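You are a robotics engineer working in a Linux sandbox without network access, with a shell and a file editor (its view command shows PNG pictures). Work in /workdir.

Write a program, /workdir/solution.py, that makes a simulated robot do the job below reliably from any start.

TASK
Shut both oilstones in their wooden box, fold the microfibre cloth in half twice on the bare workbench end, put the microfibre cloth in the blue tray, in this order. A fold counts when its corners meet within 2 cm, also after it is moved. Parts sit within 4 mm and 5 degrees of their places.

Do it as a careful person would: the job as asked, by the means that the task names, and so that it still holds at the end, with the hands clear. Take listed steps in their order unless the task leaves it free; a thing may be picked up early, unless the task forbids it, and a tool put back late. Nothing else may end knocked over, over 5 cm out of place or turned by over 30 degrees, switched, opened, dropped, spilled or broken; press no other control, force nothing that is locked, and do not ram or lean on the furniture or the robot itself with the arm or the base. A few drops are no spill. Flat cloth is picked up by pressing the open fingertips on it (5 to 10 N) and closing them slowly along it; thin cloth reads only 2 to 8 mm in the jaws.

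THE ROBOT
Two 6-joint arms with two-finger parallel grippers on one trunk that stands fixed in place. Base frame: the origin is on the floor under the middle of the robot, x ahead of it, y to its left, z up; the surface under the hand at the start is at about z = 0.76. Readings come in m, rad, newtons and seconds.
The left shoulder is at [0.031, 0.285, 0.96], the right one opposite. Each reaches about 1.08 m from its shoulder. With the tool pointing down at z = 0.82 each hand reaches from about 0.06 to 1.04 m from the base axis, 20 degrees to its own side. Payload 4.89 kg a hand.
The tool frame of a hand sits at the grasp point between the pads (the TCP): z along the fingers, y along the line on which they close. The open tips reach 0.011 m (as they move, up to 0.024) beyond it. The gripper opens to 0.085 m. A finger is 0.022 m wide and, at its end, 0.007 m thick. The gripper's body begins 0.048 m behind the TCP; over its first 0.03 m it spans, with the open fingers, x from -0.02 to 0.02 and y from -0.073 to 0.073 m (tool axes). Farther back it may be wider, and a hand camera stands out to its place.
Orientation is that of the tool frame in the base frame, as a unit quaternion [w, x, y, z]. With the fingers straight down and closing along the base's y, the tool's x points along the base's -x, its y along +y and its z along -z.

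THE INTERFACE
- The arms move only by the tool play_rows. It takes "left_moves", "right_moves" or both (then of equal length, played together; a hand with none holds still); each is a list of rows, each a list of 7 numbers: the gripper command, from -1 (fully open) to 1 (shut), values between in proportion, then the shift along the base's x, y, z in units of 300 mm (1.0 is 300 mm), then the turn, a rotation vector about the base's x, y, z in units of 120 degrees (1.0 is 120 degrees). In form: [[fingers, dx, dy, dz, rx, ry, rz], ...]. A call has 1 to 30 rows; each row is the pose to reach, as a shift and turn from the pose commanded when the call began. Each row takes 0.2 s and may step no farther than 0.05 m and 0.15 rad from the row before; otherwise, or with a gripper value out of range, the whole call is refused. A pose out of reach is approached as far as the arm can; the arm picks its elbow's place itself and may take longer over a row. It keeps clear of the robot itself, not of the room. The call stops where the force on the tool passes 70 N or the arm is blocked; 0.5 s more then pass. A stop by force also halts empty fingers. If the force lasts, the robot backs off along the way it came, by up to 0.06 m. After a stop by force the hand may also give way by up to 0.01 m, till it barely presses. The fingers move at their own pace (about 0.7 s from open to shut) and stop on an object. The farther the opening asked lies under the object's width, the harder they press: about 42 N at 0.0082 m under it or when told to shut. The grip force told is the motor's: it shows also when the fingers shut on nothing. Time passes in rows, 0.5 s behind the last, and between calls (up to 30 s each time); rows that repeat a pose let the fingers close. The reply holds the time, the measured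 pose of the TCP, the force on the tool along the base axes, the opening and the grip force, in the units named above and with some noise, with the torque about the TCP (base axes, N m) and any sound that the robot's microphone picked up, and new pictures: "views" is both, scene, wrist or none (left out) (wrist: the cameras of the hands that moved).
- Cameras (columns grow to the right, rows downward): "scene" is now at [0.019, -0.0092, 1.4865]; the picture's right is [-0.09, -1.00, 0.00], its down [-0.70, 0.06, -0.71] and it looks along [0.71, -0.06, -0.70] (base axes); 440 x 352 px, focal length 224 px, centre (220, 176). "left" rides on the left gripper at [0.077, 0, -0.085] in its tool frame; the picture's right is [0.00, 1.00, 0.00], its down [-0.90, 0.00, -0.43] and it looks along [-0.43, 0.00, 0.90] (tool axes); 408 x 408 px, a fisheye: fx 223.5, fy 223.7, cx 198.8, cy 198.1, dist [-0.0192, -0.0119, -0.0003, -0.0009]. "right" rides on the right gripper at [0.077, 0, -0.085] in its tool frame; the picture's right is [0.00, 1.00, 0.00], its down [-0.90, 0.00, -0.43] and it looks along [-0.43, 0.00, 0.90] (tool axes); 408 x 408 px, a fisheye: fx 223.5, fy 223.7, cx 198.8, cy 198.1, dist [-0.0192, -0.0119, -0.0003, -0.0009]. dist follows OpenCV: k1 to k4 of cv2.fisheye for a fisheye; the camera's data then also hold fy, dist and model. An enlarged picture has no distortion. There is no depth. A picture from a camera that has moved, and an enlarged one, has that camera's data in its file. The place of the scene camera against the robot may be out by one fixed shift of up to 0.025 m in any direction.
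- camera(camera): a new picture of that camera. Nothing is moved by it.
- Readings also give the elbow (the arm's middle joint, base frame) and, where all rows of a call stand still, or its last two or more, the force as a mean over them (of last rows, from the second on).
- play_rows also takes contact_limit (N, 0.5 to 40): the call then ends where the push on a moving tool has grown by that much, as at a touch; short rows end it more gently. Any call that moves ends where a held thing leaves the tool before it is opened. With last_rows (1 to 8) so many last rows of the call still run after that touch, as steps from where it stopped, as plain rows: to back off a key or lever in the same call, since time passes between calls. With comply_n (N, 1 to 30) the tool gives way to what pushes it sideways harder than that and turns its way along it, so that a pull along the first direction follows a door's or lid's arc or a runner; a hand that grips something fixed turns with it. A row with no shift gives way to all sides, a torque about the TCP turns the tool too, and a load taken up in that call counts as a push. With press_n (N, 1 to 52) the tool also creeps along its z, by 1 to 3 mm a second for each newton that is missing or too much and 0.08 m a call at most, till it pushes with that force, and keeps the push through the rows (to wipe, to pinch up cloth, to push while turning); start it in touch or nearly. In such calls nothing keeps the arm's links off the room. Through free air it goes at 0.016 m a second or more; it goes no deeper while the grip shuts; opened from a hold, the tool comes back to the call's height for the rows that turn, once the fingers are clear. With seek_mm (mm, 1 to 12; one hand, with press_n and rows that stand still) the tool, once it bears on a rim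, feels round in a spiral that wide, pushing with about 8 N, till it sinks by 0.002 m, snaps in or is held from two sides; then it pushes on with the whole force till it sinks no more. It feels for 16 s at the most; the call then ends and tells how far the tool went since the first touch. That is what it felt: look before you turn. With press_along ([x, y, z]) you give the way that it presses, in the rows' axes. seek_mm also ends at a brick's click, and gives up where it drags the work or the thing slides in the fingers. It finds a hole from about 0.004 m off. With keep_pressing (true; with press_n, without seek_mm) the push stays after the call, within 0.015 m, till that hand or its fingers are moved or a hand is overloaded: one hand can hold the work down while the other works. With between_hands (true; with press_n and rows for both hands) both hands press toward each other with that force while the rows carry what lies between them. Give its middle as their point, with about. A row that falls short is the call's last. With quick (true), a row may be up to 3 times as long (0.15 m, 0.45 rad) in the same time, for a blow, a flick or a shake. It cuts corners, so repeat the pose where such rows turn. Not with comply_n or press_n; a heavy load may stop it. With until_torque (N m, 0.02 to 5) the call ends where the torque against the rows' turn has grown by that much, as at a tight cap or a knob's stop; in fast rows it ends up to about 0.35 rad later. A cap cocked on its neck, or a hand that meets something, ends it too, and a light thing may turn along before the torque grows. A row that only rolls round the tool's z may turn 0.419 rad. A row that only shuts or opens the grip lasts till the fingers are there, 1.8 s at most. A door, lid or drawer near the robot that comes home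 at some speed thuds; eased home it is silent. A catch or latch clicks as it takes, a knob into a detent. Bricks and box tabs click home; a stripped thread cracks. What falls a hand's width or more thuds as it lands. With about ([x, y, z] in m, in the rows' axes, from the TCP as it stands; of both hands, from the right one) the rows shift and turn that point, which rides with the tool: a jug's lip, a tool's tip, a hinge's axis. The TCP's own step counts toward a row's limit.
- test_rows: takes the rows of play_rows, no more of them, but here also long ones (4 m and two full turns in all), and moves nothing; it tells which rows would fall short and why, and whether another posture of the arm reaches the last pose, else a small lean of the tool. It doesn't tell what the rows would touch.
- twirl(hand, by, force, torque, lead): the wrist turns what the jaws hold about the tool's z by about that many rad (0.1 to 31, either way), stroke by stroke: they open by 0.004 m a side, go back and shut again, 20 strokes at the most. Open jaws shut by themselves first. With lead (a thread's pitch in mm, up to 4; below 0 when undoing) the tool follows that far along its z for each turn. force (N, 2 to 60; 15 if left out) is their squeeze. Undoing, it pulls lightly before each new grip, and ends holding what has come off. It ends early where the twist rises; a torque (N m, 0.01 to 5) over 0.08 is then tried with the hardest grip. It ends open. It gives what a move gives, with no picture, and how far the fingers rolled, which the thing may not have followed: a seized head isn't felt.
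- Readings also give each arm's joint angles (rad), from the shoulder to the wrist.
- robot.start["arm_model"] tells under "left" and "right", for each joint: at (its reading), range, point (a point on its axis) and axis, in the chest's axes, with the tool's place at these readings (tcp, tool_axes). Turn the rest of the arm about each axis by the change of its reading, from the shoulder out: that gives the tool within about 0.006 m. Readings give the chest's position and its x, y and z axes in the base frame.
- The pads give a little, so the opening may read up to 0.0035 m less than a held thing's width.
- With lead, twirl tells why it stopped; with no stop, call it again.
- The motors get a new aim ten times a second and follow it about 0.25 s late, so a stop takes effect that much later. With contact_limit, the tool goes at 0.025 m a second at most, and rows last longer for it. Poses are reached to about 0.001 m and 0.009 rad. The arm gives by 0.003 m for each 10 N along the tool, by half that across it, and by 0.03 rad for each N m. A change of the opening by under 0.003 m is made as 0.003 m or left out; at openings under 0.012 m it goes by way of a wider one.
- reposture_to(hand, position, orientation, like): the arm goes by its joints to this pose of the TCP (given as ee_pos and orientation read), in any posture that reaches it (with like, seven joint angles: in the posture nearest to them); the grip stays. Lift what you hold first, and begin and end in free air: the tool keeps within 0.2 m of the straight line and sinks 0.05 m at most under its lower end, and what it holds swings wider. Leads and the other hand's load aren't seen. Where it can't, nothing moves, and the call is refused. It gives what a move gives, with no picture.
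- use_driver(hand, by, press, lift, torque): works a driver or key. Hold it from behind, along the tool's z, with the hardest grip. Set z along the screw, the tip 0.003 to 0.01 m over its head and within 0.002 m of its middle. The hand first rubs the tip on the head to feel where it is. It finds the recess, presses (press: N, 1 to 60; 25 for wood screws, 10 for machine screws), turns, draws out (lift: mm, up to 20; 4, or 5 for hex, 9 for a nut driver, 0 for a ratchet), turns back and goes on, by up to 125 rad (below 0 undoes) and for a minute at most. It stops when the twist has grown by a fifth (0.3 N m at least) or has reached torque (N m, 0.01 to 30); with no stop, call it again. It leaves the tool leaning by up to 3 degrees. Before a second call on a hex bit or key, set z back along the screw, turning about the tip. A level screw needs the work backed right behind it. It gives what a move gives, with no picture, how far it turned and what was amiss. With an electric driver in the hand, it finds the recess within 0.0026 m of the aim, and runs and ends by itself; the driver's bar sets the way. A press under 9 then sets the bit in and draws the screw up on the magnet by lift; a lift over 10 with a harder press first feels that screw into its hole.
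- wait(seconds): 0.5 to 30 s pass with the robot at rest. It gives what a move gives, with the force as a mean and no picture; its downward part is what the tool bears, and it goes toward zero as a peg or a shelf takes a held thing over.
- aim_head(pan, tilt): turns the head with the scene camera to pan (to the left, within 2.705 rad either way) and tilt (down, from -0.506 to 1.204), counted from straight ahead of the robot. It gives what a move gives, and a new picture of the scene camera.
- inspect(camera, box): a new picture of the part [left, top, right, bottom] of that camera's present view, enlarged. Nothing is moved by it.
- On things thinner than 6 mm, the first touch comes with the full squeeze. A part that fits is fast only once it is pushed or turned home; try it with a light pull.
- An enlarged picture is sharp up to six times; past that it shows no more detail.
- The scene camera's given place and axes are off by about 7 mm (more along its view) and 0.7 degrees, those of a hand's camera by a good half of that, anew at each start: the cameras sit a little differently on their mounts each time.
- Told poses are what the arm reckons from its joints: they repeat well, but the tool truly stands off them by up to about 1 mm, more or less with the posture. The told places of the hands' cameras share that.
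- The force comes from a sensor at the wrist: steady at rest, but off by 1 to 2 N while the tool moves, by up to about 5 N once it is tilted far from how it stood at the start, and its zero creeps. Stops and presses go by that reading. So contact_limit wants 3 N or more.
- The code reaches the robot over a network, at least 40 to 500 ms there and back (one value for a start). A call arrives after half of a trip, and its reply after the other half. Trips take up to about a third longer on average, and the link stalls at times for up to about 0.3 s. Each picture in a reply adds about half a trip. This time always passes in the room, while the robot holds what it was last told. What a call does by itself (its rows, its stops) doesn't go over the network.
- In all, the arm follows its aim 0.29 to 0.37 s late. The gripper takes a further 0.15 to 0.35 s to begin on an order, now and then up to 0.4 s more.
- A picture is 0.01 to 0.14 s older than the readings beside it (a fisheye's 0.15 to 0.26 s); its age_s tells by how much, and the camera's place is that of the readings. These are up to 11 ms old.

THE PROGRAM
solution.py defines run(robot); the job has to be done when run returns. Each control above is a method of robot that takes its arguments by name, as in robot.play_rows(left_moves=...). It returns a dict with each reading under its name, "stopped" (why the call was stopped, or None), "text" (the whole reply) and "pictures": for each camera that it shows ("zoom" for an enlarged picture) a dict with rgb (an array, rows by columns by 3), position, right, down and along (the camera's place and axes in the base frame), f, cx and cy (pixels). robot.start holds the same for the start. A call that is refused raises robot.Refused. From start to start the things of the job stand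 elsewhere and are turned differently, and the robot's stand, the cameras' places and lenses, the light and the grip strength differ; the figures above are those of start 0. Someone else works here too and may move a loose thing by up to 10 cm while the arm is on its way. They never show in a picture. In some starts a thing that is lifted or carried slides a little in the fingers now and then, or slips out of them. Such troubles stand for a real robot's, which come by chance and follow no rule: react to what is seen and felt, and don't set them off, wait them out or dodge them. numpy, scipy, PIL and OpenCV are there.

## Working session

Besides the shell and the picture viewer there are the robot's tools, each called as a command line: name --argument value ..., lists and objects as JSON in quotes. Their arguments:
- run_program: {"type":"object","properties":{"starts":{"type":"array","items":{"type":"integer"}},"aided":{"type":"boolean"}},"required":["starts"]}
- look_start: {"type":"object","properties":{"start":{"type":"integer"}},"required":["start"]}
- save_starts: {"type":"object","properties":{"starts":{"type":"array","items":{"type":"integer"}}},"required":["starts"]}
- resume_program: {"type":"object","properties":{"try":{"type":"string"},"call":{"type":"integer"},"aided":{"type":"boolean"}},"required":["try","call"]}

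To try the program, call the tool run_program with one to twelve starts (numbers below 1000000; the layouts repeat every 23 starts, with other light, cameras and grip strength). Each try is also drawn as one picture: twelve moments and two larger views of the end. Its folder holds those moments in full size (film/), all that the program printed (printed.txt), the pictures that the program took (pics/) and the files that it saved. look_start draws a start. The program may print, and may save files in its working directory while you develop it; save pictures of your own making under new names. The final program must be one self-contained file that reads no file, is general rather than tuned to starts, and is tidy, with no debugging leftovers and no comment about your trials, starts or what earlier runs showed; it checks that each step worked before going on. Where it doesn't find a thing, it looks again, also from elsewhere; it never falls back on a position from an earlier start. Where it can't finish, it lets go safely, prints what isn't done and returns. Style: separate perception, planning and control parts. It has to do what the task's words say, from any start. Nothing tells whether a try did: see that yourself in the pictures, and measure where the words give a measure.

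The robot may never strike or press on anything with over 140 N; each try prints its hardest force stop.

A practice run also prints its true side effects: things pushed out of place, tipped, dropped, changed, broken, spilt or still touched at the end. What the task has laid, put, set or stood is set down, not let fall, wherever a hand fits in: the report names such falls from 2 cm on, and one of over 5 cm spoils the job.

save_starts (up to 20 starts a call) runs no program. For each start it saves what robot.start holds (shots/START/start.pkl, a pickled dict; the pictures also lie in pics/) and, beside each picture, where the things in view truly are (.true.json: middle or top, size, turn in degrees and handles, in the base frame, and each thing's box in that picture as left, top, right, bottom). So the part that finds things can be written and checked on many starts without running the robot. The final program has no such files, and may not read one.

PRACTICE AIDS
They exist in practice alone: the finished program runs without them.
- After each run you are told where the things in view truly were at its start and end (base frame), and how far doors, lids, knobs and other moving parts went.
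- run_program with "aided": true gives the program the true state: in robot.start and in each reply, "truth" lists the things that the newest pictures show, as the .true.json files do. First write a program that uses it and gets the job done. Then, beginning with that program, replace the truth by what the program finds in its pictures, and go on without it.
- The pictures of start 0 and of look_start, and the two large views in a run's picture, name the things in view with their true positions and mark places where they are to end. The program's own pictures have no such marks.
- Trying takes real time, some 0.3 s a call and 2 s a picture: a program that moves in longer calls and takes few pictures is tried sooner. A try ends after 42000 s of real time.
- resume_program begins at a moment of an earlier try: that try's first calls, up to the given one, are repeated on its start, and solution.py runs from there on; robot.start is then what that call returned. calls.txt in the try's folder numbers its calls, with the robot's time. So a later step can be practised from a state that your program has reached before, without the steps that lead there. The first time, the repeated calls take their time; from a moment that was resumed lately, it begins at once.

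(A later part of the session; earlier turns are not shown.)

```bash
cd /workdir && sed -n 1,480p solution.py
```

```text
"""Shut both oilstones in their box, fold the cloth twice and lay it in the tray.

Units are metres and radians, in the robot's base frame. Poses are 4x4 matrices.
The file goes through geometry, perception, planning and control, then the job.
"""
from contextlib import suppress
from dataclasses import dataclass
from functools import partial
from itertools import combinations, product

import cv2
import numpy as np
from scipy import ndimage
from scipy.optimize import least_squares
from scipy.spatial.distance import pdist
from scipy.spatial.transform import Rotation

HANDS = ("left", "right")
SIDE = {"left": 1.0, "right": -1.0}
UP = np.array([0.0, 0.0, 1.0])
OPEN = 0.085
CAMERA = (0.077, 0.0, 0.085)    # how far a hand's camera is behind and above its TCP

BENCH = 0.76
TRAY_FLOOR = BENCH + 0.004
STACK = 0.032                   # the height of the box with the stones in it
CARRY_HEIGHT = BENCH + 0.047
DROP = 0.019                    # how high over its seat a part is before it is lowered by feel
GATHERED = 0.016                # how far a pinch draws the cloth toward the pinched edge
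WHITE = 252.0                   # the level at which the cameras saturate


@dataclass(frozen=True)
class Part:
    """A thing of known size. Its frame is in the middle of its underside, x along its length."""
    name: str
    size: tuple
    tint: tuple                     # red over green and green over blue, in logarithms, against the bench
    evidence: float = 0.0           # the share of its edges that must show before it counts as seen
    mistakable: float = 0.0         # the turn that leaves it looking much the same
    bevel: float = 0.0009
    pockets: tuple = ()             # (middle, length, width, height of the floor) of each pocket in its top
    seat: tuple = (0.0, 0.0, 0.0)   # where it belongs, in the frame of the box
    grip_depth: float = 0.0         # how far the fingertips reach below its top


CLOTH = Part("microfibre cloth", (0.323, 0.323, 0.003), (-0.175, -0.255))
HALVED = Part("cloth folded once", (0.162, 0.326, 0.011), CLOTH.tint)
QUARTERED = Part("cloth folded twice", (0.166, 0.166, 0.018), CLOTH.tint)
TRAY = Part("blue tray", (0.232, 0.232, 0.020), (-0.43, -0.50), 0.65, bevel=0.002)
BOX = Part("wooden box", (0.156, 0.054, 0.018), (0.22, 0.35), 0.56, np.pi,
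           pockets=((-0.030, 0.082, 0.042, 0.008), (0.045, 0.052, 0.042, 0.008)))
LONG_STONE = Part("long oilstone", (0.080, 0.040, 0.024), (0.45, 0.28), 0.64,
                  bevel=0.002, seat=(-0.030, 0.0, 0.008), grip_depth=0.012)
SHORT_STONE = Part("short oilstone", (0.050, 0.040, 0.024), (-0.125, -0.145), 0.60, np.pi / 2,
                   bevel=0.002, seat=(0.045, 0.0, 0.008), grip_depth=0.012)
LID = Part("wooden lid", (0.156, 0.054, 0.023), (0.23, 0.34), 0.62, seat=(0.0, 0.0, 0.018), grip_depth=0.017)


class Trouble(Exception):
    """A step did not work out."""


# ================================================================ geometry

def unit(vector):
    return np.asarray(vector, float) / np.linalg.norm(vector)


def direction(yaw):
    return np.array([np.cos(yaw), np.sin(yaw), 0.0])


def bearing(vector):
    return np.arctan2(vector[1], vector[0])


def nearest_angle(angle, reference, period):
    """The angle, give or take whole periods, that lies nearest to the reference."""
    return reference + (angle - reference + period / 2) % period - period / 2


def transform(shift=(0, 0, 0), turn=(0, 0, 0)):
    pose = np.eye(4)
    pose[:3, :3] = Rotation.from_rotvec(turn).as_matrix()
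    pose[:3, 3] = shift
    return pose


def flat_pose(position, yaw):
    return transform(position, yaw * UP)


def yaw_of(pose):
    return bearing(pose[:3, 0])


def tilt_of(pose):
    return np.arccos(min(abs(pose[2, 2]), 1.0))


def apply(pose, points):
    return np.asarray(points, float) @ pose[:3, :3].T + pose[:3, 3]


def shifted(pose, shift):
    return transform(shift) @ pose


def turned(pose, turn, about):
    """The pose, turned by a rotation vector about a point."""
    return transform(about, turn) @ transform(-np.asarray(about)) @ pose


def both_ways(pose):
    return pose, pose @ transform(turn=np.pi * UP)


def turned_like(pose, other):
    """The pose, or the same one end for end, whichever points more like another."""
    return max(both_ways(pose), key=lambda way: way[:3, 0] @ other[:3, 0])


def seat_in(box, part):
    return box @ transform(part.seat)


def corners_of(part, pose):
    """The corners of a part's top, anticlockwise from the near left one."""
    return apply(pose, np.array([[-0.5, 0.5, 1], [-0.5, -0.5, 1], [0.5, -0.5, 1], [0.5, 0.5, 1]]) * part.size)


def pose_of(corners):
    """The pose on the bench of a rectangle, from its corners."""
    ahead, left = corners[2:].sum(0) - corners[:2].sum(0), corners[::3].sum(0) - corners[1:3].sum(0)
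    return flat_pose((*corners.mean(0)[:2], BENCH), bearing(ahead + np.cross(left, UP)))


def overlaps(part, pose, point, margin=0.0):
    """Whether a point lies over a part, seen from above."""
    return bool((abs(apply(np.linalg.inv(pose), point)[:2]) < np.array(part.size[:2]) / 2 + margin).all())


def tool_pose(position, yaw, tilt=(0.0, 0.0)):
    """Fingers down, closing across the yaw, the camera behind; then tilted about x and y."""
    return transform(position, (*tilt, 0.0)) @ transform(turn=yaw * UP) @ np.diag([-1.0, 1.0, -1.0, 1.0])


def tool_coordinates(pose):
    """The inverse of tool_pose: x, y, z, yaw and the two tilts."""
    axis = np.cross(-UP, pose[:3, 2])
    tilt = axis * tilt_of(pose) / max(np.linalg.norm(axis), 1e-9)
    upright = transform(turn=-tilt) @ pose
    return np.array([*pose[:3, 3], bearing(-upright[:3, 0]), *tilt[:2]])


def fingertip(opening):
    """How far the fingertips reach beyond the TCP."""
    return float(np.interp(opening, [0.02, 0.04, 0.054, 0.07, OPEN], [0.0238, 0.0223, 0.0198, 0.0159, 0.0107]))


# ================================================================ perception

@dataclass
class Calibration:
    """What has been learned about a camera: how it truly sits, and the colour in which it shows the bench."""
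    mount: tuple = (0.0,) * 6
    wood: tuple = (0.0,) * 3


class View:
    """One picture, with the camera that took it and the blocks that stand in its way."""

    def __init__(self, picture, calibration=Calibration(), blocks=()):
        self.picture = picture
        self.calibration = calibration
        self.blocks = list(blocks)
        self.rgb = np.asarray(picture["rgb"], np.float32)
        self.told = np.eye(4)
        self.told[:3] = np.transpose([picture[key] for key in ("right", "down", "along", "position")])
        self.pose = self.told @ transform(calibration.mount[:3], calibration.mount[3:])
        self.eye = self.pose[:3, 3]

    def behind(self, *blocks):
        return View(self.picture, self.calibration, self.blocks + list(blocks))

    def pixels(self, points):
        """Where points show in the picture; far outside it if they don't."""
        picture = self.picture
        x, y, z = np.moveaxis((points - self.eye) @ self.pose[:3, :3], -1, 0)
        radius = np.hypot(x, y) + 1e-12
        angle = np.arctan2(radius, z)
        if picture.get("model") == "fisheye":
            spread = np.where(angle < 0.98, angle * np.polyval([*picture["dist"][::-1], 1.0], angle ** 2), 100.0)
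        else:
            spread = np.tan(np.minimum(angle, 1.5))
        return np.stack([picture["cx"] - 0.5 + picture["f"] * x * spread / radius,
                         picture["cy"] - 0.5 + picture.get("fy", picture["f"]) * y * spread / radius], -1)

    def sees(self, points):
        height, width = self.rgb.shape[:2]
        u, v = np.moveaxis(self.pixels(points), -1, 0)
        seen = (u > 1) & (v > 1) & (u < width - 2) & (v < height - 2)
        for pose, low, high in self.blocks:
            into = np.linalg.inv(pose)
            eye = apply(into, self.eye)
            rays = apply(into, points) - eye + 1e-12
            a, b = (low - eye) / rays, (high - eye) / rays
            enter, leave = np.minimum(a, b).max(-1), np.maximum(a, b).min(-1)
            seen &= ~((enter < leave) & (enter > 0) & (enter < 1))
        return seen

    def sample(self, pixels):
        pixels = pixels.astype(np.float32)
        return cv2.remap(self.rgb, pixels[..., 0], pixels[..., 1], cv2.INTER_LINEAR, borderMode=cv2.BORDER_REPLICATE)

    def tints(self, rgb):
        """Red over green and green over blue, in logarithms, against the bench: the same in sun and shade."""
        return -np.diff(np.log(rgb + 4.0) - self.calibration.wood)

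    def off_tint(self, rgb, tint=(0.0, 0.0)):
        """How far colours are from a tint, which strong light washes out toward white."""
        colour = np.exp(np.add(self.calibration.wood, (tint[0], 0.0, -tint[1])))
        darkest = np.minimum(rgb.min(-1) + 4.0, 0.96 * WHITE)
        light = darkest / (1 - (darkest / WHITE) ** 5) ** 0.2 / colour[rgb.argmin(-1)]
        full = light[..., None] * colour
        own = self.tints(full / (1 + (full / WHITE) ** 5) ** 0.2 - 4.0)
        tints = self.tints(rgb)
        depth = (tints * own).sum(-1) / ((own ** 2).sum(-1) + 1e-9)
        return np.linalg.norm(tints - depth.clip(0.7, 1.3)[..., None] * own, axis=-1)


class Map:
    """A level square of the world as a view shows it; rows run along x, columns along y."""

    def __init__(self, view, centre, height, size, step):
        self.step = step
        self.origin = np.array([centre[0] - size / 2, centre[1] - size / 2, height])
        cells = np.arange(round(size / step) + 1)
        self.points = self.place(np.stack(np.meshgrid(cells, cells, indexing="ij"), -1))
        self.rgb = view.sample(view.pixels(self.points))
        self.seen = view.sees(self.points)
        self.view = view

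    def off_tint(self, tint=(0.0, 0.0)):
        return self.view.off_tint(cv2.GaussianBlur(self.rgb, (0, 0), 0.8), tint)

    def place(self, cells):
        cells = np.asarray(cells, float)
        return self.origin + self.step * np.concatenate([cells, np.zeros_like(cells[..., :1])], -1)


def gripper_blocks(tool, opening):
    """Rough blocks around the body and the fingers of a gripper."""
    inner, tip = opening / 2, fingertip(opening)
    blocks = [((-0.040, -0.066, -0.10), (0.038, 0.066, -0.067))]
    for low, high in (((-0.012, inner - 0.001, tip - 0.040), (0.012, inner + 0.010, tip + 0.001)),
                      ((-0.015, inner + 0.004, tip - 0.055), (0.015, inner + 0.022, tip - 0.018)),
                      ((-0.021, inner + 0.001, -0.07), (0.021, inner + 0.034, tip - 0.040)),
                      ((-0.021, inner / 2 + 0.002, -0.07), (0.021, 0.075, -0.044)),
                      ((-0.021, 0.0, -0.07), (0.021, 0.075, -0.055))):
        blocks += [(low, high), ((low[0], -high[1], low[2]), (high[0], -low[1], high[2]))]
    return [(tool, np.array(low), np.array(high)) for low, high in blocks]


def part_block(part, pose, margin=0.002):
    half = np.array([part.size[0] / 2, part.size[1] / 2, 0.0])
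    return pose, -half - margin, half + part.size[2] * UP + margin


def grain(area):
    """The fine pattern of a map, freed from light and shade."""
    grey = np.log(area.rgb.mean(-1) + 8.0)
    fine = cv2.GaussianBlur(grey, (0, 0), 1.0) - cv2.GaussianBlur(grey, (0, 0), 4.0)
    return fine / np.sqrt(cv2.GaussianBlur(fine ** 2, (0, 0), 8.0) + 1e-4)


def peak_of(scores):
    """The top of a grid of scores, between the cells, and its sharpness as a matrix; None at the border."""
    i, j = np.unravel_index(scores.argmax(), scores.shape)
    if min(i, j) < 1 or max(i, j) > len(scores) - 2:
        return None
    near = scores[i - 1:i + 2, j - 1:j + 2]
    slope = np.array([near[2, 1] - near[0, 1], near[1, 2] - near[1, 0]]) / 2
    mixed = (near[0, 0] + near[2, 2] - near[0, 2] - near[2, 0]) / 4
    bend = -np.array([[np.diff(near[:, 1], 2)[0], mixed], [mixed, np.diff(near[1], 2)[0]]])
    if np.linalg.eigvalsh(bend)[0] < 1e-3:
        return None
    return np.array([i, j]) + np.linalg.solve(bend, slope), np.linalg.cholesky(bend).T


def matching_spots(first, second, reach, half=16):
    """Spots where two maps of the bare bench show the same grain: (in one, in the other, weight)."""
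    patterns = grain(first), grain(second)
    bare = [area.seen & (area.off_tint() < 0.2) for area in (first, second)]
    usable = cv2.erode((bare[0] & bare[1]).astype(np.uint8), np.ones((2 * half + 1,) * 2))
    far = half + reach
    for i, j in product(range(far, len(usable) - far, half), repeat=2):
        if usable[i, j]:
            scores = cv2.matchTemplate(patterns[1][i - far:i + far + 1, j - far:j + far + 1],
                                       patterns[0][i - half:i + half + 1, j - half:j + half + 1], cv2.TM_CCOEFF_NORMED)
            peak = peak_of(scores) if scores.max() > 0.6 else None
            if peak:
                yield first.place((i, j)), second.place(peak[0] + (i, j) - reach), peak[1]


def bench_colour(views, centre):
    """The colour of the bench, in logarithms: the warmest one that covers much of it, taken out of the glare."""
    maps = [Map(view, centre, BENCH, 0.6, 0.005) for view in views]
    colours = np.log(np.concatenate([area.rgb[area.seen] for area in maps]) + 4.0)
    warmth = colours[:, 0] - colours[:, 2]
    wood = colours[abs(warmth - np.percentile(warmth, 82)) < 0.1]
    return np.median(wood[wood[:, 0] <= max(np.log(0.75 * WHITE), np.percentile(wood[:, 0], 15))], axis=0)


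def calibrate(views):
    """Learn about a hand's camera from views of the bench: it sits so that they agree. None if too few spots match."""
    mount = np.zeros(6)
    centre = np.mean([view.eye for view in views], axis=0)
    wood = bench_colour(views, centre)
    for step, reach in ((0.002, 10), (0.0012, 4)):
        views = [View(view.picture, Calibration(mount, wood), view.blocks) for view in views]
        maps = [Map(view, centre, BENCH, 0.55, step) for view in views]
        pairs, rays, weights = [], [], []
        for a, b in combinations(range(len(views)), 2):
            for here, there, weight in matching_spots(maps[a], maps[b], reach):
                pairs.append((a, b))
                rays.append([(spot - views[k].eye) @ views[k].pose[:3, :3] for k, spot in ((a, here), (b, there))])
                weights.append(weight)
        if len(pairs) < 40:
            return None
        rays, weights = np.array(rays), np.array(weights)
        told = np.array([view.told for view in views])[np.array(pairs)]

        def misses(guess):
            poses = told @ transform(guess[:3], guess[3:])
            eyes, ways = poses[..., :3, 3], np.einsum("...ij,...j", poses[..., :3, :3], rays)
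            spots = eyes + ways * (BENCH - eyes[..., 2:]) / ways[..., 2:]
            apart = np.einsum("...ij,...j", weights, (spots[:, 0] - spots[:, 1])[:, :2])
            return np.append(apart / 0.0002, guess / np.repeat([0.01, 0.02], 3))

        for loss in ("soft_l1", "cauchy"):
            mount = least_squares(misses, mount, loss=loss, x_scale=0.001).x
    return Calibration(mount, wood)


def bell(value, width):
    return np.exp(-0.5 * (value / width) ** 2)


def block_edges(middle, size, count=20):
    """Points along the twelve edges of a block, each with the normals of the two faces that meet there."""
    for along, first, second in ((0, 1, 2), (1, 0, 2), (2, 0, 1)):
        steps = np.linspace(-0.41, 0.41, count // 4 if along == 2 else count)[:, None] * size[along] * np.eye(3)[along]
        for a, b in product((-1, 1), repeat=2):
            normals = a * np.eye(3)[first], b * np.eye(3)[second]
            yield middle + steps + sum(normals) * np.array(size) / 2, normals


def visible_edges(part, eye):
    """Points on the edges of a part that face an eye, in the part's frame: (points, directions, on the outline)."""
    edges = []
    for points, normals in block_edges(part.size[2] / 2 * UP, part.size):
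        back, front = sorted(normals, key=lambda normal: (eye - points[0]) @ normal)
        away, toward = (eye - points[0]) @ back, (eye - points[0]) @ front
        if away > 0:
            edges += [(points[2 * k::4] - part.bevel * normals[k], np.cross(back, front), False) for k in (0, 1)]
        elif toward > 0:
            bulge = unit(toward * back - away * front) - back - front
            edges.append((points + part.bevel * bulge, np.cross(back, front), True))
    for middle, length, width, floor in part.pockets:
        centre = np.array([middle, 0.0, (floor + part.size[2]) / 2])
        for points, normals in block_edges(centre, (length, width, part.size[2] - floor), 12):
            at_rim = points + (eye - points) * (part.size[2] - points[:, 2:]) / (eye[2] - points[:, 2:])
            open_to_eye = (abs(at_rim - centre)[:, :2] < (length / 2 - 0.002, width / 2 - 0.002)).all(-1)
            edges.append((points if normals[1][2] > 0 else points[open_to_eye], np.cross(*normals), False))
    counts = [len(edge[0]) for edge in edges]
    points, directions, outer = zip(*edges)
    return np.concatenate(points), np.repeat(directions, counts, axis=0), np.repeat(outer, counts)


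def edge_marks(view, part, points, directions, outer, reach, count=6):
    """Across each edge point of a part: (the normal in the picture, offsets of edges there, their strengths).

    An edge of the outline counts fully where the part's tint ends at it, any other where the tint goes on."""
    pixels = view.pixels(points)
    tangents = view.pixels(points + 0.001 * directions) - pixels
    normals = tangents[:, ::-1] * (1, -1) / (np.linalg.norm(tangents, axis=1, keepdims=True) + 1e-9)
    offsets = np.arange(-reach - 2, reach + 2.1, 0.5)
    lines = pixels[:, None] + offsets[:, None] * normals[:, None]
    along = normals[:, None, ::-1] * (1, -1)
    profile = np.mean([view.sample(lines + k * along) for k in (-2.4, -1.2, 0, 1.2, 2.4)], axis=0)
    level = ndimage.gaussian_filter1d(profile, 4.0, axis=1) + 12.0
    slope = ndimage.gaussian_filter1d(profile, 1.4, axis=1, order=1) / level
    strength = 2 * np.hypot(slope.mean(-1), 1.5 * (slope[..., 0] - slope[..., 2]))
    before, here, after = strength[:, :-2], strength[:, 1:-1], strength[:, 2:]
    places = offsets[1:-1] + 0.25 * np.clip((after - before) / (2 * here - before - after + 1e-9), -1, 1)
    strength = np.where((here > before) & (here >= after), here ** 2 / (here ** 2 + 0.06 ** 2), 0.0)
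    off = np.pad(view.off_tint(ndimage.gaussian_filter1d(profile, 1.5, axis=1), part.tint), ((0, 0), (5, 5)), "edge")
    inside, outside = off[:, :-12], off[:, 12:]
    ending = bell(inside, 0.2) * np.clip((outside - inside) / 0.08, 0, 1)
    strength *= 0.5 + 0.5 * np.where(outer[:, None], ending, bell(np.maximum(inside, outside), 0.15))
    best = np.argsort(-strength, axis=1)[:, :count]
    return normals, np.take_along_axis(places, best, 1), np.take_along_axis(strength, best, 1)


def shown_edges(view, part, pose, load):
    """For a part and for each one seated in it: it, and its edges that a view can see, in the first part's frame."""
    eye = apply(np.linalg.inv(pose), view.eye)
    for solid in (part, *load):
        seat = np.zeros(3) if solid is part else np.array(solid.seat)
        points, directions, outer = visible_edges(solid, eye - seat)
        others = [part_block(other, seat_in(pose, other)) for other in load if other is not solid]
        keep = view.behind(*others).sees(apply(pose, points + seat))
        if solid is not part:
            keep &= points[:, 2] + seat[2] > part.size[2] + 0.002
        if keep.any():
            yield solid, points[keep] + seat, directions[keep], outer[keep]


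def best_change(rates, offsets, strengths, guesses, drift):
    """From many guesses, the change of a pose that puts most model points on edges: (change, share of the points)."""
    def support(changes, width):
        return strengths * bell(offsets - (changes @ rates.T)[..., None], width)

    for width, kept in ((2.2, 100), (1.5, 60), (1.0, 20), (1.0, 5), (0.7, 2), (0.7, 1), (0.7, 1)):
        weights = support(guesses, width)
        weights = weights[np.argsort(0.01 * ((drift + guesses) ** 2).sum(-1) - weights.max(-1).mean(-1))[:kept]] / 2
        stiffness = np.einsum("gn,ni,nj->gij", weights.sum(-1), rates, rates, optimize=True) + np.eye(6)
        guesses = np.linalg.solve(stiffness, ((weights * offsets).sum(-1) @ rates - drift)[..., None])[..., 0]
    return guesses[0], support(guesses, 1.0).max(-1).mean()


def fit_edges(view, part, pose, spread, load=()):
    """Move a part, with those seated in it, till its edges lie on edges of a picture: (pose, share that do).

    The spread tells how far off the pose may be, as shifts and turns about the part's middle."""
    middle, drift = transform(part.size[2] / 2 * UP), np.zeros(6)

    def moved(change):
        return pose @ middle @ transform(*np.split((drift + change) * spread, 2)) @ np.linalg.inv(middle)

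    for tries, scatter in ((1000, 1.3), (200, 0.5), (1, 0.0)):
        now, marks = moved(0), []
        for solid, points, directions, outer in shown_edges(view, part, now, load):
            flow = np.stack([view.pixels(apply(moved(0.01 * axis), points)) - view.pixels(apply(now, points))
                             for axis in np.eye(6)], -1).clip(-1, 1) / 0.01
            reach = np.clip(2.5 * scatter * np.linalg.norm(flow, axis=(1, 2)).mean(), 5, 30)
            normals, offsets, strengths = edge_marks(view, solid, apply(now, points), directions @ now[:3, :3].T,
                                                     outer, reach)
            marks.append((np.einsum("ni,nij->nj", normals, flow), offsets, strengths))
        if sum(len(mark[0]) for mark in marks) < 25:
            return pose, 0.0
        guesses = scatter * np.random.default_rng(0).normal(size=(tries, 6)) * np.linspace(0, 1, tries)[:, None] ** 0.3
        change, share = best_change(*map(np.concatenate, zip(*marks)), guesses, drift)
        drift = drift + change
    return moved(0), share


def patches(view, part, centre, span, contrast=0.2):
    """Places where a view shows a patch of a part's size and tint with some contrast, best first."""
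    step = max(min(part.size[:2]) / 24, 0.003)
    area = Map(view, centre, BENCH + part.size[2] / 2, span + part.size[0], step)
    like = bell(area.off_tint(part.tint), 0.09) - 0.4 * bell(area.off_tint(), 0.05) - 0.3
    like = (like * area.seen).astype(np.float32)
    half = np.array(part.size[:2]) / 2
    reach = int(np.hypot(*half) / step) + 5
    grid = np.stack(np.meshgrid(*[np.arange(-reach, reach + 1) * step] * 2, indexing="ij"), -1)
    yaws, scores = np.radians(np.arange(0, 180, 5)), []
    for yaw in yaws:
        beyond = (abs(grid @ flat_pose((0, 0, 0), yaw)[:2, :2]) - half).max(-1) / step
        inside, around = (beyond < 0) & (beyond > -8), (beyond > 1) & (beyond < 4)
        kernel = inside / inside.sum() - around / around.sum()
        scores.append(cv2.filter2D(like, -1, kernel, borderType=cv2.BORDER_CONSTANT))
    best, turn = np.max(scores, axis=0), np.argmax(scores, axis=0)
    tops = np.argwhere((best == ndimage.maximum_filter(best, 9)) & (best > contrast))
    return [flat_pose(area.place((i, j)) - part.size[2] / 2 * UP, yaws[turn[i, j]])
            for i, j in sorted(tops, key=lambda top: -best[tuple(top)])]
```

```bash
cd /workdir && sed -n 480,930p solution.py
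```

```text
def fit_lying(view, part, guess, load=(), spread=0.006):
    return fit_edges(view, part, guess, spread * np.array([1, 1, 0, 0, 0, 2 / part.size[0]]), load)


def fit_leaning(view, part, guess):
    """Fit a part that may have come to rest on something."""
    spread = (0.006, 0.006, 0.005, 0.12, 0.012 / part.size[0], 0.012 / part.size[0])
    return fit_edges(view, part, fit_edges(view, part, shifted(guess, 0.008 * UP), spread)[0], np.array(spread) / 2)


def fit_held(view, part, guess):
    """Fit a part in the fingers, where it may have slid or swung."""
    return fit_edges(view, part, guess, (0.004, 0.0005, 0.005, 0.003, 0.08, 0.003))


def likely_poses(view, part, centre, span, load=()):
    """Poses on the bench, in a square about a centre, at which a view may show a part with its load."""
    marker = LID if LID in load else LONG_STONE if LONG_STONE in load else part
    offset = np.eye(4) if marker is part else transform((-marker.seat[0], 0.0, 0.0))
    return [pose @ transform(turn=turn * UP) @ offset
            for pose in patches(view, marker, centre, span)[:4] for turn in {0.0, part.mistakable}]


def edge_strength(view, points):
    """Along rows of points, 1 mm apart, that lead out of the cloth: how much each looks like its edge.

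    Light and shade hardly change a tint, so the edge is the first step in tint on the way out.
    The steps are complex numbers, so that those of a true edge add up and those of the grain cancel."""
    rgb = cv2.GaussianBlur(view.sample(view.pixels(points)), (0, 0), 1.0)
    tints, off = view.tints(rgb) @ (1, 1j), view.off_tint(rgb, CLOTH.tint)
    step = ndimage.gaussian_filter1d(tints, 1.5, axis=1, order=1)
    strayed = np.pad(abs(tints[:, 14:] - tints[:, :-14]), ((0, 0), (14, 0)))
    within = bell(np.roll(off + 0.5 * np.maximum.accumulate(strayed, axis=1), 4, axis=1), 0.1)
    leaving = np.roll(off, -4, axis=1) > np.roll(off, 4, axis=1)
    seen = ndimage.minimum_filter1d(view.sees(points), 9, axis=1, mode="constant")
    return step / np.hypot(abs(step), 0.025) * within * leaving * seen


def cloth_edge(view, start, way, outward, reach):
    """The likeliest straight edge of the cloth from near a point along a way: (a point, its way, its strength)."""
    steps, offsets = np.arange(0.010, 0.085, 0.002), np.arange(-reach - 0.006, reach + 0.006, 0.001)
    strength = edge_strength(view, start + steps[:, None, None] * way + offsets[:, None] * outward)
    rows, columns = np.indices(strength.shape)
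    slopes, rises = np.linspace(-0.3, 0.3, 31), (steps[:, None] - steps.mean()) / 0.001
    scores = [ndimage.map_coordinates(strength, [rows, columns + slope * rises], order=1).mean(0) for slope in slopes]
    scores = abs(ndimage.gaussian_filter(scores, 1.0)) * bell(slopes, 0.6)[:, None]
    i, j = np.unravel_index(scores.argmax(), scores.shape)
    return start + steps.mean() * way + offsets[j] * outward, unit(way + slopes[i] * outward), scores[i, j]


def cloth_corner(view, corners, index, evidence):
    """Where one of the cloth's corners truly is, given all four roughly; None if its edges show too weakly."""
    corner = corners[index]
    ways = [unit(corners[(index + side) % 4] - corner) for side in (1, -1)]
    for reach in (0.030, 0.008):
        edges = [cloth_edge(view, corner, way, side * np.cross(way, UP), reach) for way, side in zip(ways, (1, -1))]
        (first, second), ways, strengths = zip(*edges)
        if min(strengths) < evidence:
            return None
        corner = first + ways[0] * np.cross(second - first, ways[1])[2] / np.cross(*ways)[2]
    return corner


def misshape(shape, corners):
    """By how much the sides and diagonals of an outline differ from those of a shape."""
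    return abs(pdist(corners) - pdist(corners_of(shape, np.eye(4)))).max()


def bare_share(view, corners):
    """The share of the area within an outline that looks more like the bench than like the cloth."""
    a, b = np.meshgrid(*[np.linspace(0.06, 0.94, 60)] * 2)
    points = np.stack([(1 - a) * (1 - b), a * (1 - b), a * b, (1 - a) * b], -1) @ corners
    rgb = cv2.GaussianBlur(view.sample(view.pixels(points)), (0, 0), 1.0)
    return np.mean(view.sees(points) & (view.off_tint(rgb, CLOTH.tint) > view.off_tint(rgb) + 0.04))


def outlines(view, shape, last, span):
    """Outlines that may be the cloth's in a given shape, somewhere around its last pose: (misfit, corners).

    Where glare swallows one corner the other three will do, if they fit the shape more closely."""
    period = np.pi / 2 if shape.size[0] == shape.size[1] else np.pi
    for pose in (*patches(view, shape, last[:3, 3], span)[:2], last):
        rough = corners_of(shape, flat_pose((*pose[:2, 3], BENCH), nearest_angle(yaw_of(pose), yaw_of(last), period)))
        found = [cloth_corner(view, rough, index, 0.12) for index in range(4)]
        corners = np.array([np.full(3, np.nan) if corner is None else corner for corner in found])
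        yield misshape(shape, corners), corners
        for index in range(4):
            completed = corners.copy()
            completed[index] = corners[index - 1] - corners[index - 2] + corners[index - 3]
            yield misshape(shape, completed) + 0.01, completed


def find_cloth(view, shapes, last, span):
    """The one of some shapes that best fits the cloth in a view, and its corners; None if none fits."""
    fits = [(misfit, shape, corners) for shape in shapes for misfit, corners in outlines(view, shape, last, span)
            if misfit < 0.024 and bare_share(view, corners) < 0.04]
    return min(fits, key=lambda fit: fit[0])[1:] if fits else None


# ================================================================ planning

def route(poses, step):
    """Tool poses along straight legs through the given ones, no more than a step apart."""
    stops = [tool_coordinates(pose) for pose in poses]
    path = []
    for start, end in zip(stops, stops[1:]):
        change = end - start
        count = int(max(np.linalg.norm(change[:3]) / step, np.linalg.norm(change[3:]) / 0.13)) + 1
        for k in range(1, count + 1):
            at = start + change * k / count
            path.append(tool_pose(at[:3], at[3], at[4:]))
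    return path


class Arm:
    """What an arm can reach, and how far its wrist stands out to the side."""

    def __init__(self, start, hand):
        model = start["arm_model"][hand]
        points, axes = np.array(model["point"]), np.array(model["axis"])
        links = points[3] - points[1], points[4] - points[3]
        self.side = SIDE[hand]
        self.shoulder = np.array(start["chest position"]) + points[0]
        self.length = sum(np.linalg.norm(np.cross(link, axes[1])) for link in links)
        self.offset = (points[6] - points[0]) @ axes[1]
        self.wrist_length = abs((points[6] - points[5]) @ axes[5])
        self.hand_length = abs((np.array(model["tcp"]) - points[5]) @ axes[6])
        self.known_free = self.side * self.wrist(tool_pose(start[f"{hand}_ee_pos"], 0.0))[1]

    def outward(self, point):
        return bearing(point - self.shoulder)

    def wrist(self, pose):
        """Where the forearm ends for a pose of the tool."""
        flange = pose[:3, 3] - self.hand_length * pose[:3, 2]
        pan = self.outward(flange) - np.arcsin(self.offset / max(np.hypot(*(flange - self.shoulder)[:2]), 0.2))
        across = direction(pan + np.pi / 2)
        return flange - self.offset * across - self.wrist_length * unit(np.cross(pose[:3, 2], across))

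    def spare(self, pose):
        """By how much the arm stays short of being straight."""
        return self.length - np.linalg.norm(self.wrist(pose) - self.shoulder)

    def sticks_out(self, pose):
        """How much farther to the side, where a wall may be, the wrist is than it has to be or has been."""
        upright = self.side * self.wrist(tool_pose(pose[:3, 3], 0.0))[1]
        return max(self.side * self.wrist(pose)[1] - max(upright, self.known_free), 0.0)

    def leaning(self, pose, lean, about):
        return turned(pose, lean * direction(self.outward(about) - np.pi / 2), about)

    def lean_needed(self, pose, about, spare):
        for lean in np.radians(np.arange(0.0, 45.0, 0.5)):
            if self.spare(self.leaning(pose, lean, about)) >= spare:
                return lean
        raise Trouble("it lies out of reach")

    def within(self, pose, about=None, spare=0.006):
        """The pose, leaning outward about a point no more than the arm needs to get there."""
        about = pose[:3, 3] if about is None else about
        return self.leaning(pose, self.lean_needed(pose, about, spare), about)


def hold_on(part, lean):
    """The tool's pose in the frame of a part that it holds across the width, leaning along the length."""
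    tips = (part.size[2] - part.grip_depth + 0.011 * np.sin(lean)) * UP
    return turned(tool_pose(tips + fingertip(part.size[1]) * UP, 0.0), (0.0, -lean, 0.0), tips)


def awkwardness(arm, tool):
    """A cost for having the tool at a pose where it should not have to lean any further."""
    point = tool[:3, 3]
    twist = abs(tool_coordinates(tool)[3] - arm.outward(point))
    return (5 * arm.lean_needed(tool, point, 0.003) + 40 * arm.sticks_out(tool)
            + 0.02 * twist + 10 * max(twist - 2.2, 0.0))


def plan_hold(arm, part, source, target):
    """Which way round to take a part and to put it down, and how to hold it: (source, target, hold)."""
    def cost(choice):
        start, end, lean = choice
        hold = hold_on(part, lean)
        return lean + awkwardness(arm, start @ hold) + awkwardness(arm, shifted(end @ hold, 0.015 * UP))

    start, end, lean = min(product(both_ways(source), both_ways(target), np.radians(range(0, 18, 2))), key=cost)
    return start, end, hold_on(part, lean)


def plan_nudges(arm, seat, rings):
    """Shifts to try where a part meets the rim of its seat: none, then ring by ring, those toward the robot first."""
    outward = direction(arm.outward(seat[:3, 3]))
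    yield np.zeros(3)
    for reach, turn in ((0.0012, 0.0), (0.0016, np.pi / 4), (0.0023, 0.0))[:rings]:
        yield from sorted((reach * direction(yaw_of(seat) + turn + k * np.pi / 2) for k in range(4)), key=outward.dot)


def viewpoint(arm, point, height, yaw):
    """The tool's pose that has its camera at a height over the bench, with a point in the clear part of the picture."""
    position = np.array([*point[:2], BENCH + height - CAMERA[2]]) + (CAMERA[0] - 0.12 * height) * direction(yaw)
    return arm.within(tool_pose(position, yaw), spare=0.015)


def search_views(arm, point, yaw, height):
    """Where to look for a thing from, and how widely: straight above, then higher, then from around."""
    yield viewpoint(arm, point, height, yaw), 1.5 * height
    yield viewpoint(arm, point, height + 0.10, 0.0), 0.6
    for dx, dy, turn in ((-0.10, 0.10, 0.5), (0.08, 0.12, -0.5), (-0.12, 0.0, 0.0), (0.0, 0.0, 1.2)):
        yield viewpoint(arm, point + (dx, -arm.side * dy, 0.0), height + 0.04, -arm.side * turn), 0.7


def calibration_poses(arm, centre):
    """Poses over a point, or as near to it as is handy, that differ in place, height and yaw."""
    centre = centre - max(np.hypot(*(centre - arm.shoulder)[:2]) - 0.78, 0.0) * direction(arm.outward(centre))
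    return [arm.within(tool_pose((centre[0] + dx, centre[1] + arm.side * dy, BENCH + 0.16 + dz), -arm.side * yaw))
            for dx, dy, dz, yaw in ((0.0, 0.06, 0.08, 0.0), (0.02, -0.02, 0.0, 1.2),
                                    (0.10, -0.04, 0.05, 0.0), (0.02, 0.04, 0.0, -1.2))]


@dataclass(frozen=True)
class Grip:
    """Where a hand takes the cloth for a fold."""
    hand: str
    corner: int     # the corner that it carries
    target: int     # the corner that this is to meet
    turn: float     # the hand's yaw against the cloth's
    ahead: float    # how far ahead of the corner the hand is


@dataclass(frozen=True)
class Fold:
    """How the cloth is folded in half."""
    result: Part
    grips: tuple
    way: float      # the direction in which the flap goes over, against the cloth's yaw
    short: float    # how far short of the other edge the fingers let go, as the pinched cloth springs out
    aside: float    # how far to the left the flap is laid, as it will have the shorter way round the next crease
    release: float  # the height of the fingertips as they let go


FOLDS = {CLOTH: Fold(HALVED, (Grip("left", 0, 3, -np.pi / 2, 0.02), Grip("right", 1, 2, np.pi / 2, 0.02)),
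                     way=0.0, short=0.033, aside=0.006, release=0.014),
         HALVED: Fold(QUARTERED, (Grip("left", 2, 3, 0.0, -0.078),),
                      way=np.pi / 2, short=0.029, aside=0.0, release=0.022)}


def pinch_pose(point, yaw, height):
    """The tool's pose with the tips of its shut fingers at a height over a point of the bench."""
    return tool_pose((*point[:2], BENCH + height + fingertip(0.0)), yaw)


def scoop_pose(point, yaw, heading):
    """A pinch on a thick edge that faces along a heading, tilted so that the outer finger gets the lowest layer too."""
    return turned(pinch_pose(point, yaw, 0.0), 0.21 * direction(heading + np.pi / 2), point)


def fold_pose(fold, grip, yaw, corner, beyond, height):
    """The pose of a hand in a fold, by a corner of the cloth and some way beyond it along the flap's way."""
    point = corner + grip.ahead * direction(yaw + grip.turn) + beyond * direction(yaw + fold.way)
    return pinch_pose(point, yaw + grip.turn, height)


def arch(start, end, rise=0.105, count=22):
    """Poses from one to another over a hump."""
    shares = np.linspace(0, 1, count + 1)[1:]
    heights = np.interp(shares, (0, 0.15, 0.35, 0.5, 0.65, 0.85, 1), (0, 0.45, 0.9, 1, 0.9, 0.45, 0))
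    return [shifted(start, share * (end - start)[:3, 3] + rise * height * UP) for share, height in zip(shares, heights)]


def tow_curve(start, heading, end, final, first, second, bow):
    """The middles and headings of something that is towed along a cubic curve, bowed toward the robot."""
    s = np.linspace(0, 1, 60)[:, None]
    a, b = start + first * direction(heading), end - second * direction(final)
    middles = ((1 - s) ** 3 * start + 3 * s * (1 - s) ** 2 * a + 3 * s ** 2 * (1 - s) * b + s ** 3 * end
               - 16 * s ** 2 * (1 - s) ** 2 * bow * direction(0.0))
    return middles, np.unwrap(bearing(np.gradient(middles, axis=0, edge_order=2).T))


def plan_tow(start, heading, tray, box, front):
    """How to tow the folded cloth round the box and squarely into the tray, without leaving the bench at its front."""
    distance = np.linalg.norm(tray[:3, 3] - start)
    if distance < 0.15:
        return np.linspace(start, tray[:3, 3]), np.full(50, heading)
    obstacle = apply(box, np.array(list(product(np.linspace(-0.5, 0.5, 7), (-0.5, 0.5), [0.0]))) * BOX.size)

    def cost(curve):
        middles, headings = curve
        steps = np.linalg.norm(np.diff(middles, axis=0), axis=1)
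        offsets = ((obstacle - middles[:, None]) @ (1, 1j, 0)) * np.exp(-1j * headings)[:, None]
        clearance = np.maximum(abs(offsets.real), abs(offsets.imag)).min() - QUARTERED.size[0] / 2
        skew = nearest_angle(headings[-1] - yaw_of(tray), 0.0, np.pi / 2)
        return (100 * max(0.03 - clearance, 0.0) + 30 * max(front + 0.07 - middles[:, 0].min(), 0.0) + 4 * skew ** 2
                + 0.1 * (np.diff(headings) ** 2 / steps).sum() + steps.sum())

    finals = [nearest_angle(yaw_of(tray), side, np.pi / 2) + skew
              for side in (heading, heading + np.pi / 2) for skew in np.linspace(-0.3, 0.3, 7)]
    lengths = distance * np.linspace(0.15, 0.9, 6)
    return min((tow_curve(start, heading, tray[:3, 3], *choice)
                for choice in product(finals, lengths, lengths, (0.0, 0.03, 0.06, 0.09))), key=cost)


def tow_poses(grip, middles, headings):
    """The tool's poses that tow the cloth along a curve: low over the bench, above the tray's rim, then down."""
    leads = np.linspace(0.065, 0.052, len(middles))     # of the hand on the cloth's middle, which catches up at last
    points = middles + [lead * direction(heading) for lead, heading in zip(leads, headings)]
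    gone = np.append(0.0, np.linalg.norm(np.diff(points, axis=0), axis=1).cumsum())
    poses, first = [], grip[2, 3] - fingertip(0.0) - BENCH
    for at in np.linspace(0, gone[-1], int(gone[-1] / 0.013) + 2)[1:]:
        x, y, heading = (np.interp(at, gone, values) for values in (points[:, 0], points[:, 1], headings))
        height = min(np.interp(at, (0, 0.05, 0.15), (first, max(first, 0.031), 0.046)),
                     np.interp(gone[-1] - at, (0, 0.06, 0.12), (0.021, 0.036, 0.046)))
        poses.append(pinch_pose((x, y), tool_coordinates(grip)[3] + heading - headings[0], height))
    return route([grip, poses[0]], 0.015) + poses[1:]


# ================================================================ control

class Rig:
    """The two arms and their cameras, driven by poses."""

    def __init__(self, robot):
        self.robot = robot
        self.reading = robot.start
        self.jaws = {hand: OPEN for hand in HANDS}
        self.aims = {hand: self.tool(hand) for hand in HANDS}
        self.arms = {hand: Arm(robot.start, hand) for hand in HANDS}
        self.calibrations = {camera: Calibration() for camera in (*HANDS, "scene")}

    def tool(self, hand):
        w, x, y, z = self.reading[f"{hand}_orientation"]
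        return transform(self.reading[f"{hand}_ee_pos"], Rotation.from_quat([x, y, z, w]).as_rotvec())

    def width(self, hand):
        return self.reading[f"{hand}_width"]

    def play(self, paths, **options):
        """Run paths, lists of (pose, opening) by hand, side by side. True if something stopped them."""
        length = max(map(len, paths.values()))
        paths = {hand: path + path[-1:] * (length - len(path)) for hand, path in paths.items()}
        for first in range(0, length, 30):
            pieces = {hand: path[first:first + 30] for hand, path in paths.items()}
            rows = {f"{hand}_moves": [self.row(self.aims[hand], *stop) for stop in piece]
                    for hand, piece in pieces.items()}
            try:
                self.reading = self.robot.play_rows(**rows, **options)
            except self.robot.Refused as refusal:
                raise Trouble(f"a move was refused ({refusal})") from refusal
            for hand, piece in pieces.items():
                aim, self.jaws[hand] = piece[-1]
                self.track(hand, aim, bool(self.reading["stopped"]) or "press_n" in options)
            if self.reading["stopped"]:
                return True
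        return False

    def track(self, hand, aim, lost):
        """Keep an estimate of the commanded pose, which rows count from; single readings scatter about it."""
        aim = tool_coordinates(aim)
        miss = tool_coordinates(self.tool(hand)) - aim
        at = aim + miss * (1.0 if lost or np.linalg.norm(miss[:3]) > 0.003 else 0.35)
        self.aims[hand] = tool_pose(at[:3], at[3], at[4:])

    @staticmethod
    def row(origin, pose, opening):
        shift = (pose[:3, 3] - origin[:3, 3]) / 0.3
        turn = Rotation.from_matrix(pose[:3, :3] @ origin[:3, :3].T).as_rotvec() / np.radians(120)
        return [float(value) for value in (1 - 2 * min(opening, OPEN) / OPEN, *shift, *turn)]

    def move_together(self, goals, opening=None, step=0.04, settle=0, **options):
        """Move hands through lists of poses. True if something stopped them."""
        paths = {}
        for hand, poses in goals.items():
            path = route([self.aims[hand], *poses], step)
            paths[hand] = [(pose, self.jaws[hand] if opening is None else opening)
                           for pose in path + path[-1:] * settle]
        return self.play(paths, **options)

    def move(self, hand, *poses, **options):
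        return self.move_together({hand: poses}, **options)

    def travel(self, goals, opening=None, floor=BENCH + 0.10):
        """Bring empty hands to poses, staying above a height on the way."""
        def raised(hand, pose):
            return self.arms[hand].within(shifted(pose, max(floor - pose[2, 3], 0.0) * UP))

        legs = {hand: [raised(hand, self.aims[hand]), raised(hand, goal), goal] for hand, goal in goals.items()}
        if self.move_together(legs, opening, settle=1):
            raise Trouble(f"the arm was stopped on its way ({self.reading['stopped']})")

    def feel(self, hand, pose, force):
        """Go slowly and straight toward a pose. True if the tool touched something."""
        way = unit((pose - self.aims[hand])[:3, 3])
        touched = self.move(hand, pose, step=0.004, contact_limit=force)
        if touched:
            self.aims[hand] = shifted(pose, way * (way @ (self.tool(hand) - pose)[:3, 3]))
        return touched

    def set_jaws(self, hands, opening):
        self.move_together({hand: [self.aims[hand]] for hand in hands}, opening, settle=2)

    def pinch(self, hands):
        """Press the open fingertips on what they touch, and draw them slowly together."""
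        openings = np.arange(self.jaws[hands[0]], 0.0, -0.008)
        self.play({hand: [(self.aims[hand], opening) for opening in (*openings[[0, 0, 0]], *openings, *[0.0] * 5)]
                   for hand in hands}, press_n=7)

    def withdraw(self, hands, opening, rise=0.05):
        """Let go, and lift the hands clear."""
        self.set_jaws(hands, opening)
        goals = {hand: [self.arms[hand].within(shifted(self.aims[hand], rise * UP))] for hand in hands}
        self.move_together(goals, step=0.02)

    def park(self, *hands):
        """Raise hands and take them back in front of their shoulders."""
        goals = {hand: tool_pose((0.5, SIDE[hand] * 0.33, BENCH + 0.29), 0.0) for hand in hands}
        self.travel(goals, OPEN, BENCH + 0.20)

    def stand_down(self):
        """Set down whatever the hands still hold, and take them clear."""
        for hand in HANDS:
            if self.jaws[hand] == 0.0:
                self.feel(hand, shifted(self.aims[hand], (BENCH - self.aims[hand][2, 3]) * UP), 4)
                self.withdraw([hand], 0.06)
        self.park(*HANDS)

    def look(self, camera):
        picture = self.robot.camera(camera=camera)["pictures"][camera]
        blocks = gripper_blocks(self.tool(camera), self.width(camera)) if camera in HANDS else ()
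        return View(picture, self.calibrations[camera], blocks)

    def look_from(self, hand, pose):
        self.travel({hand: pose}, OPEN)
        return self.look(hand)


# ================================================================ the job

class Workbench:
    """What is known of the things on the bench, and how to find out."""

    def __init__(self, rig):
        self.rig = rig
        self.poses = {}
        self.load = ()      # the parts that are seated in the box

    def floor(self, part, point):
        """The height of what lies under a part at a point."""
        if part not in (TRAY, BOX):
            if overlaps(BOX, self.poses[BOX], point):
                return BENCH + (STACK if self.load and part is LID else BOX.size[2])
            if overlaps(TRAY, self.poses[TRAY], point):
                return TRAY_FLOOR
```

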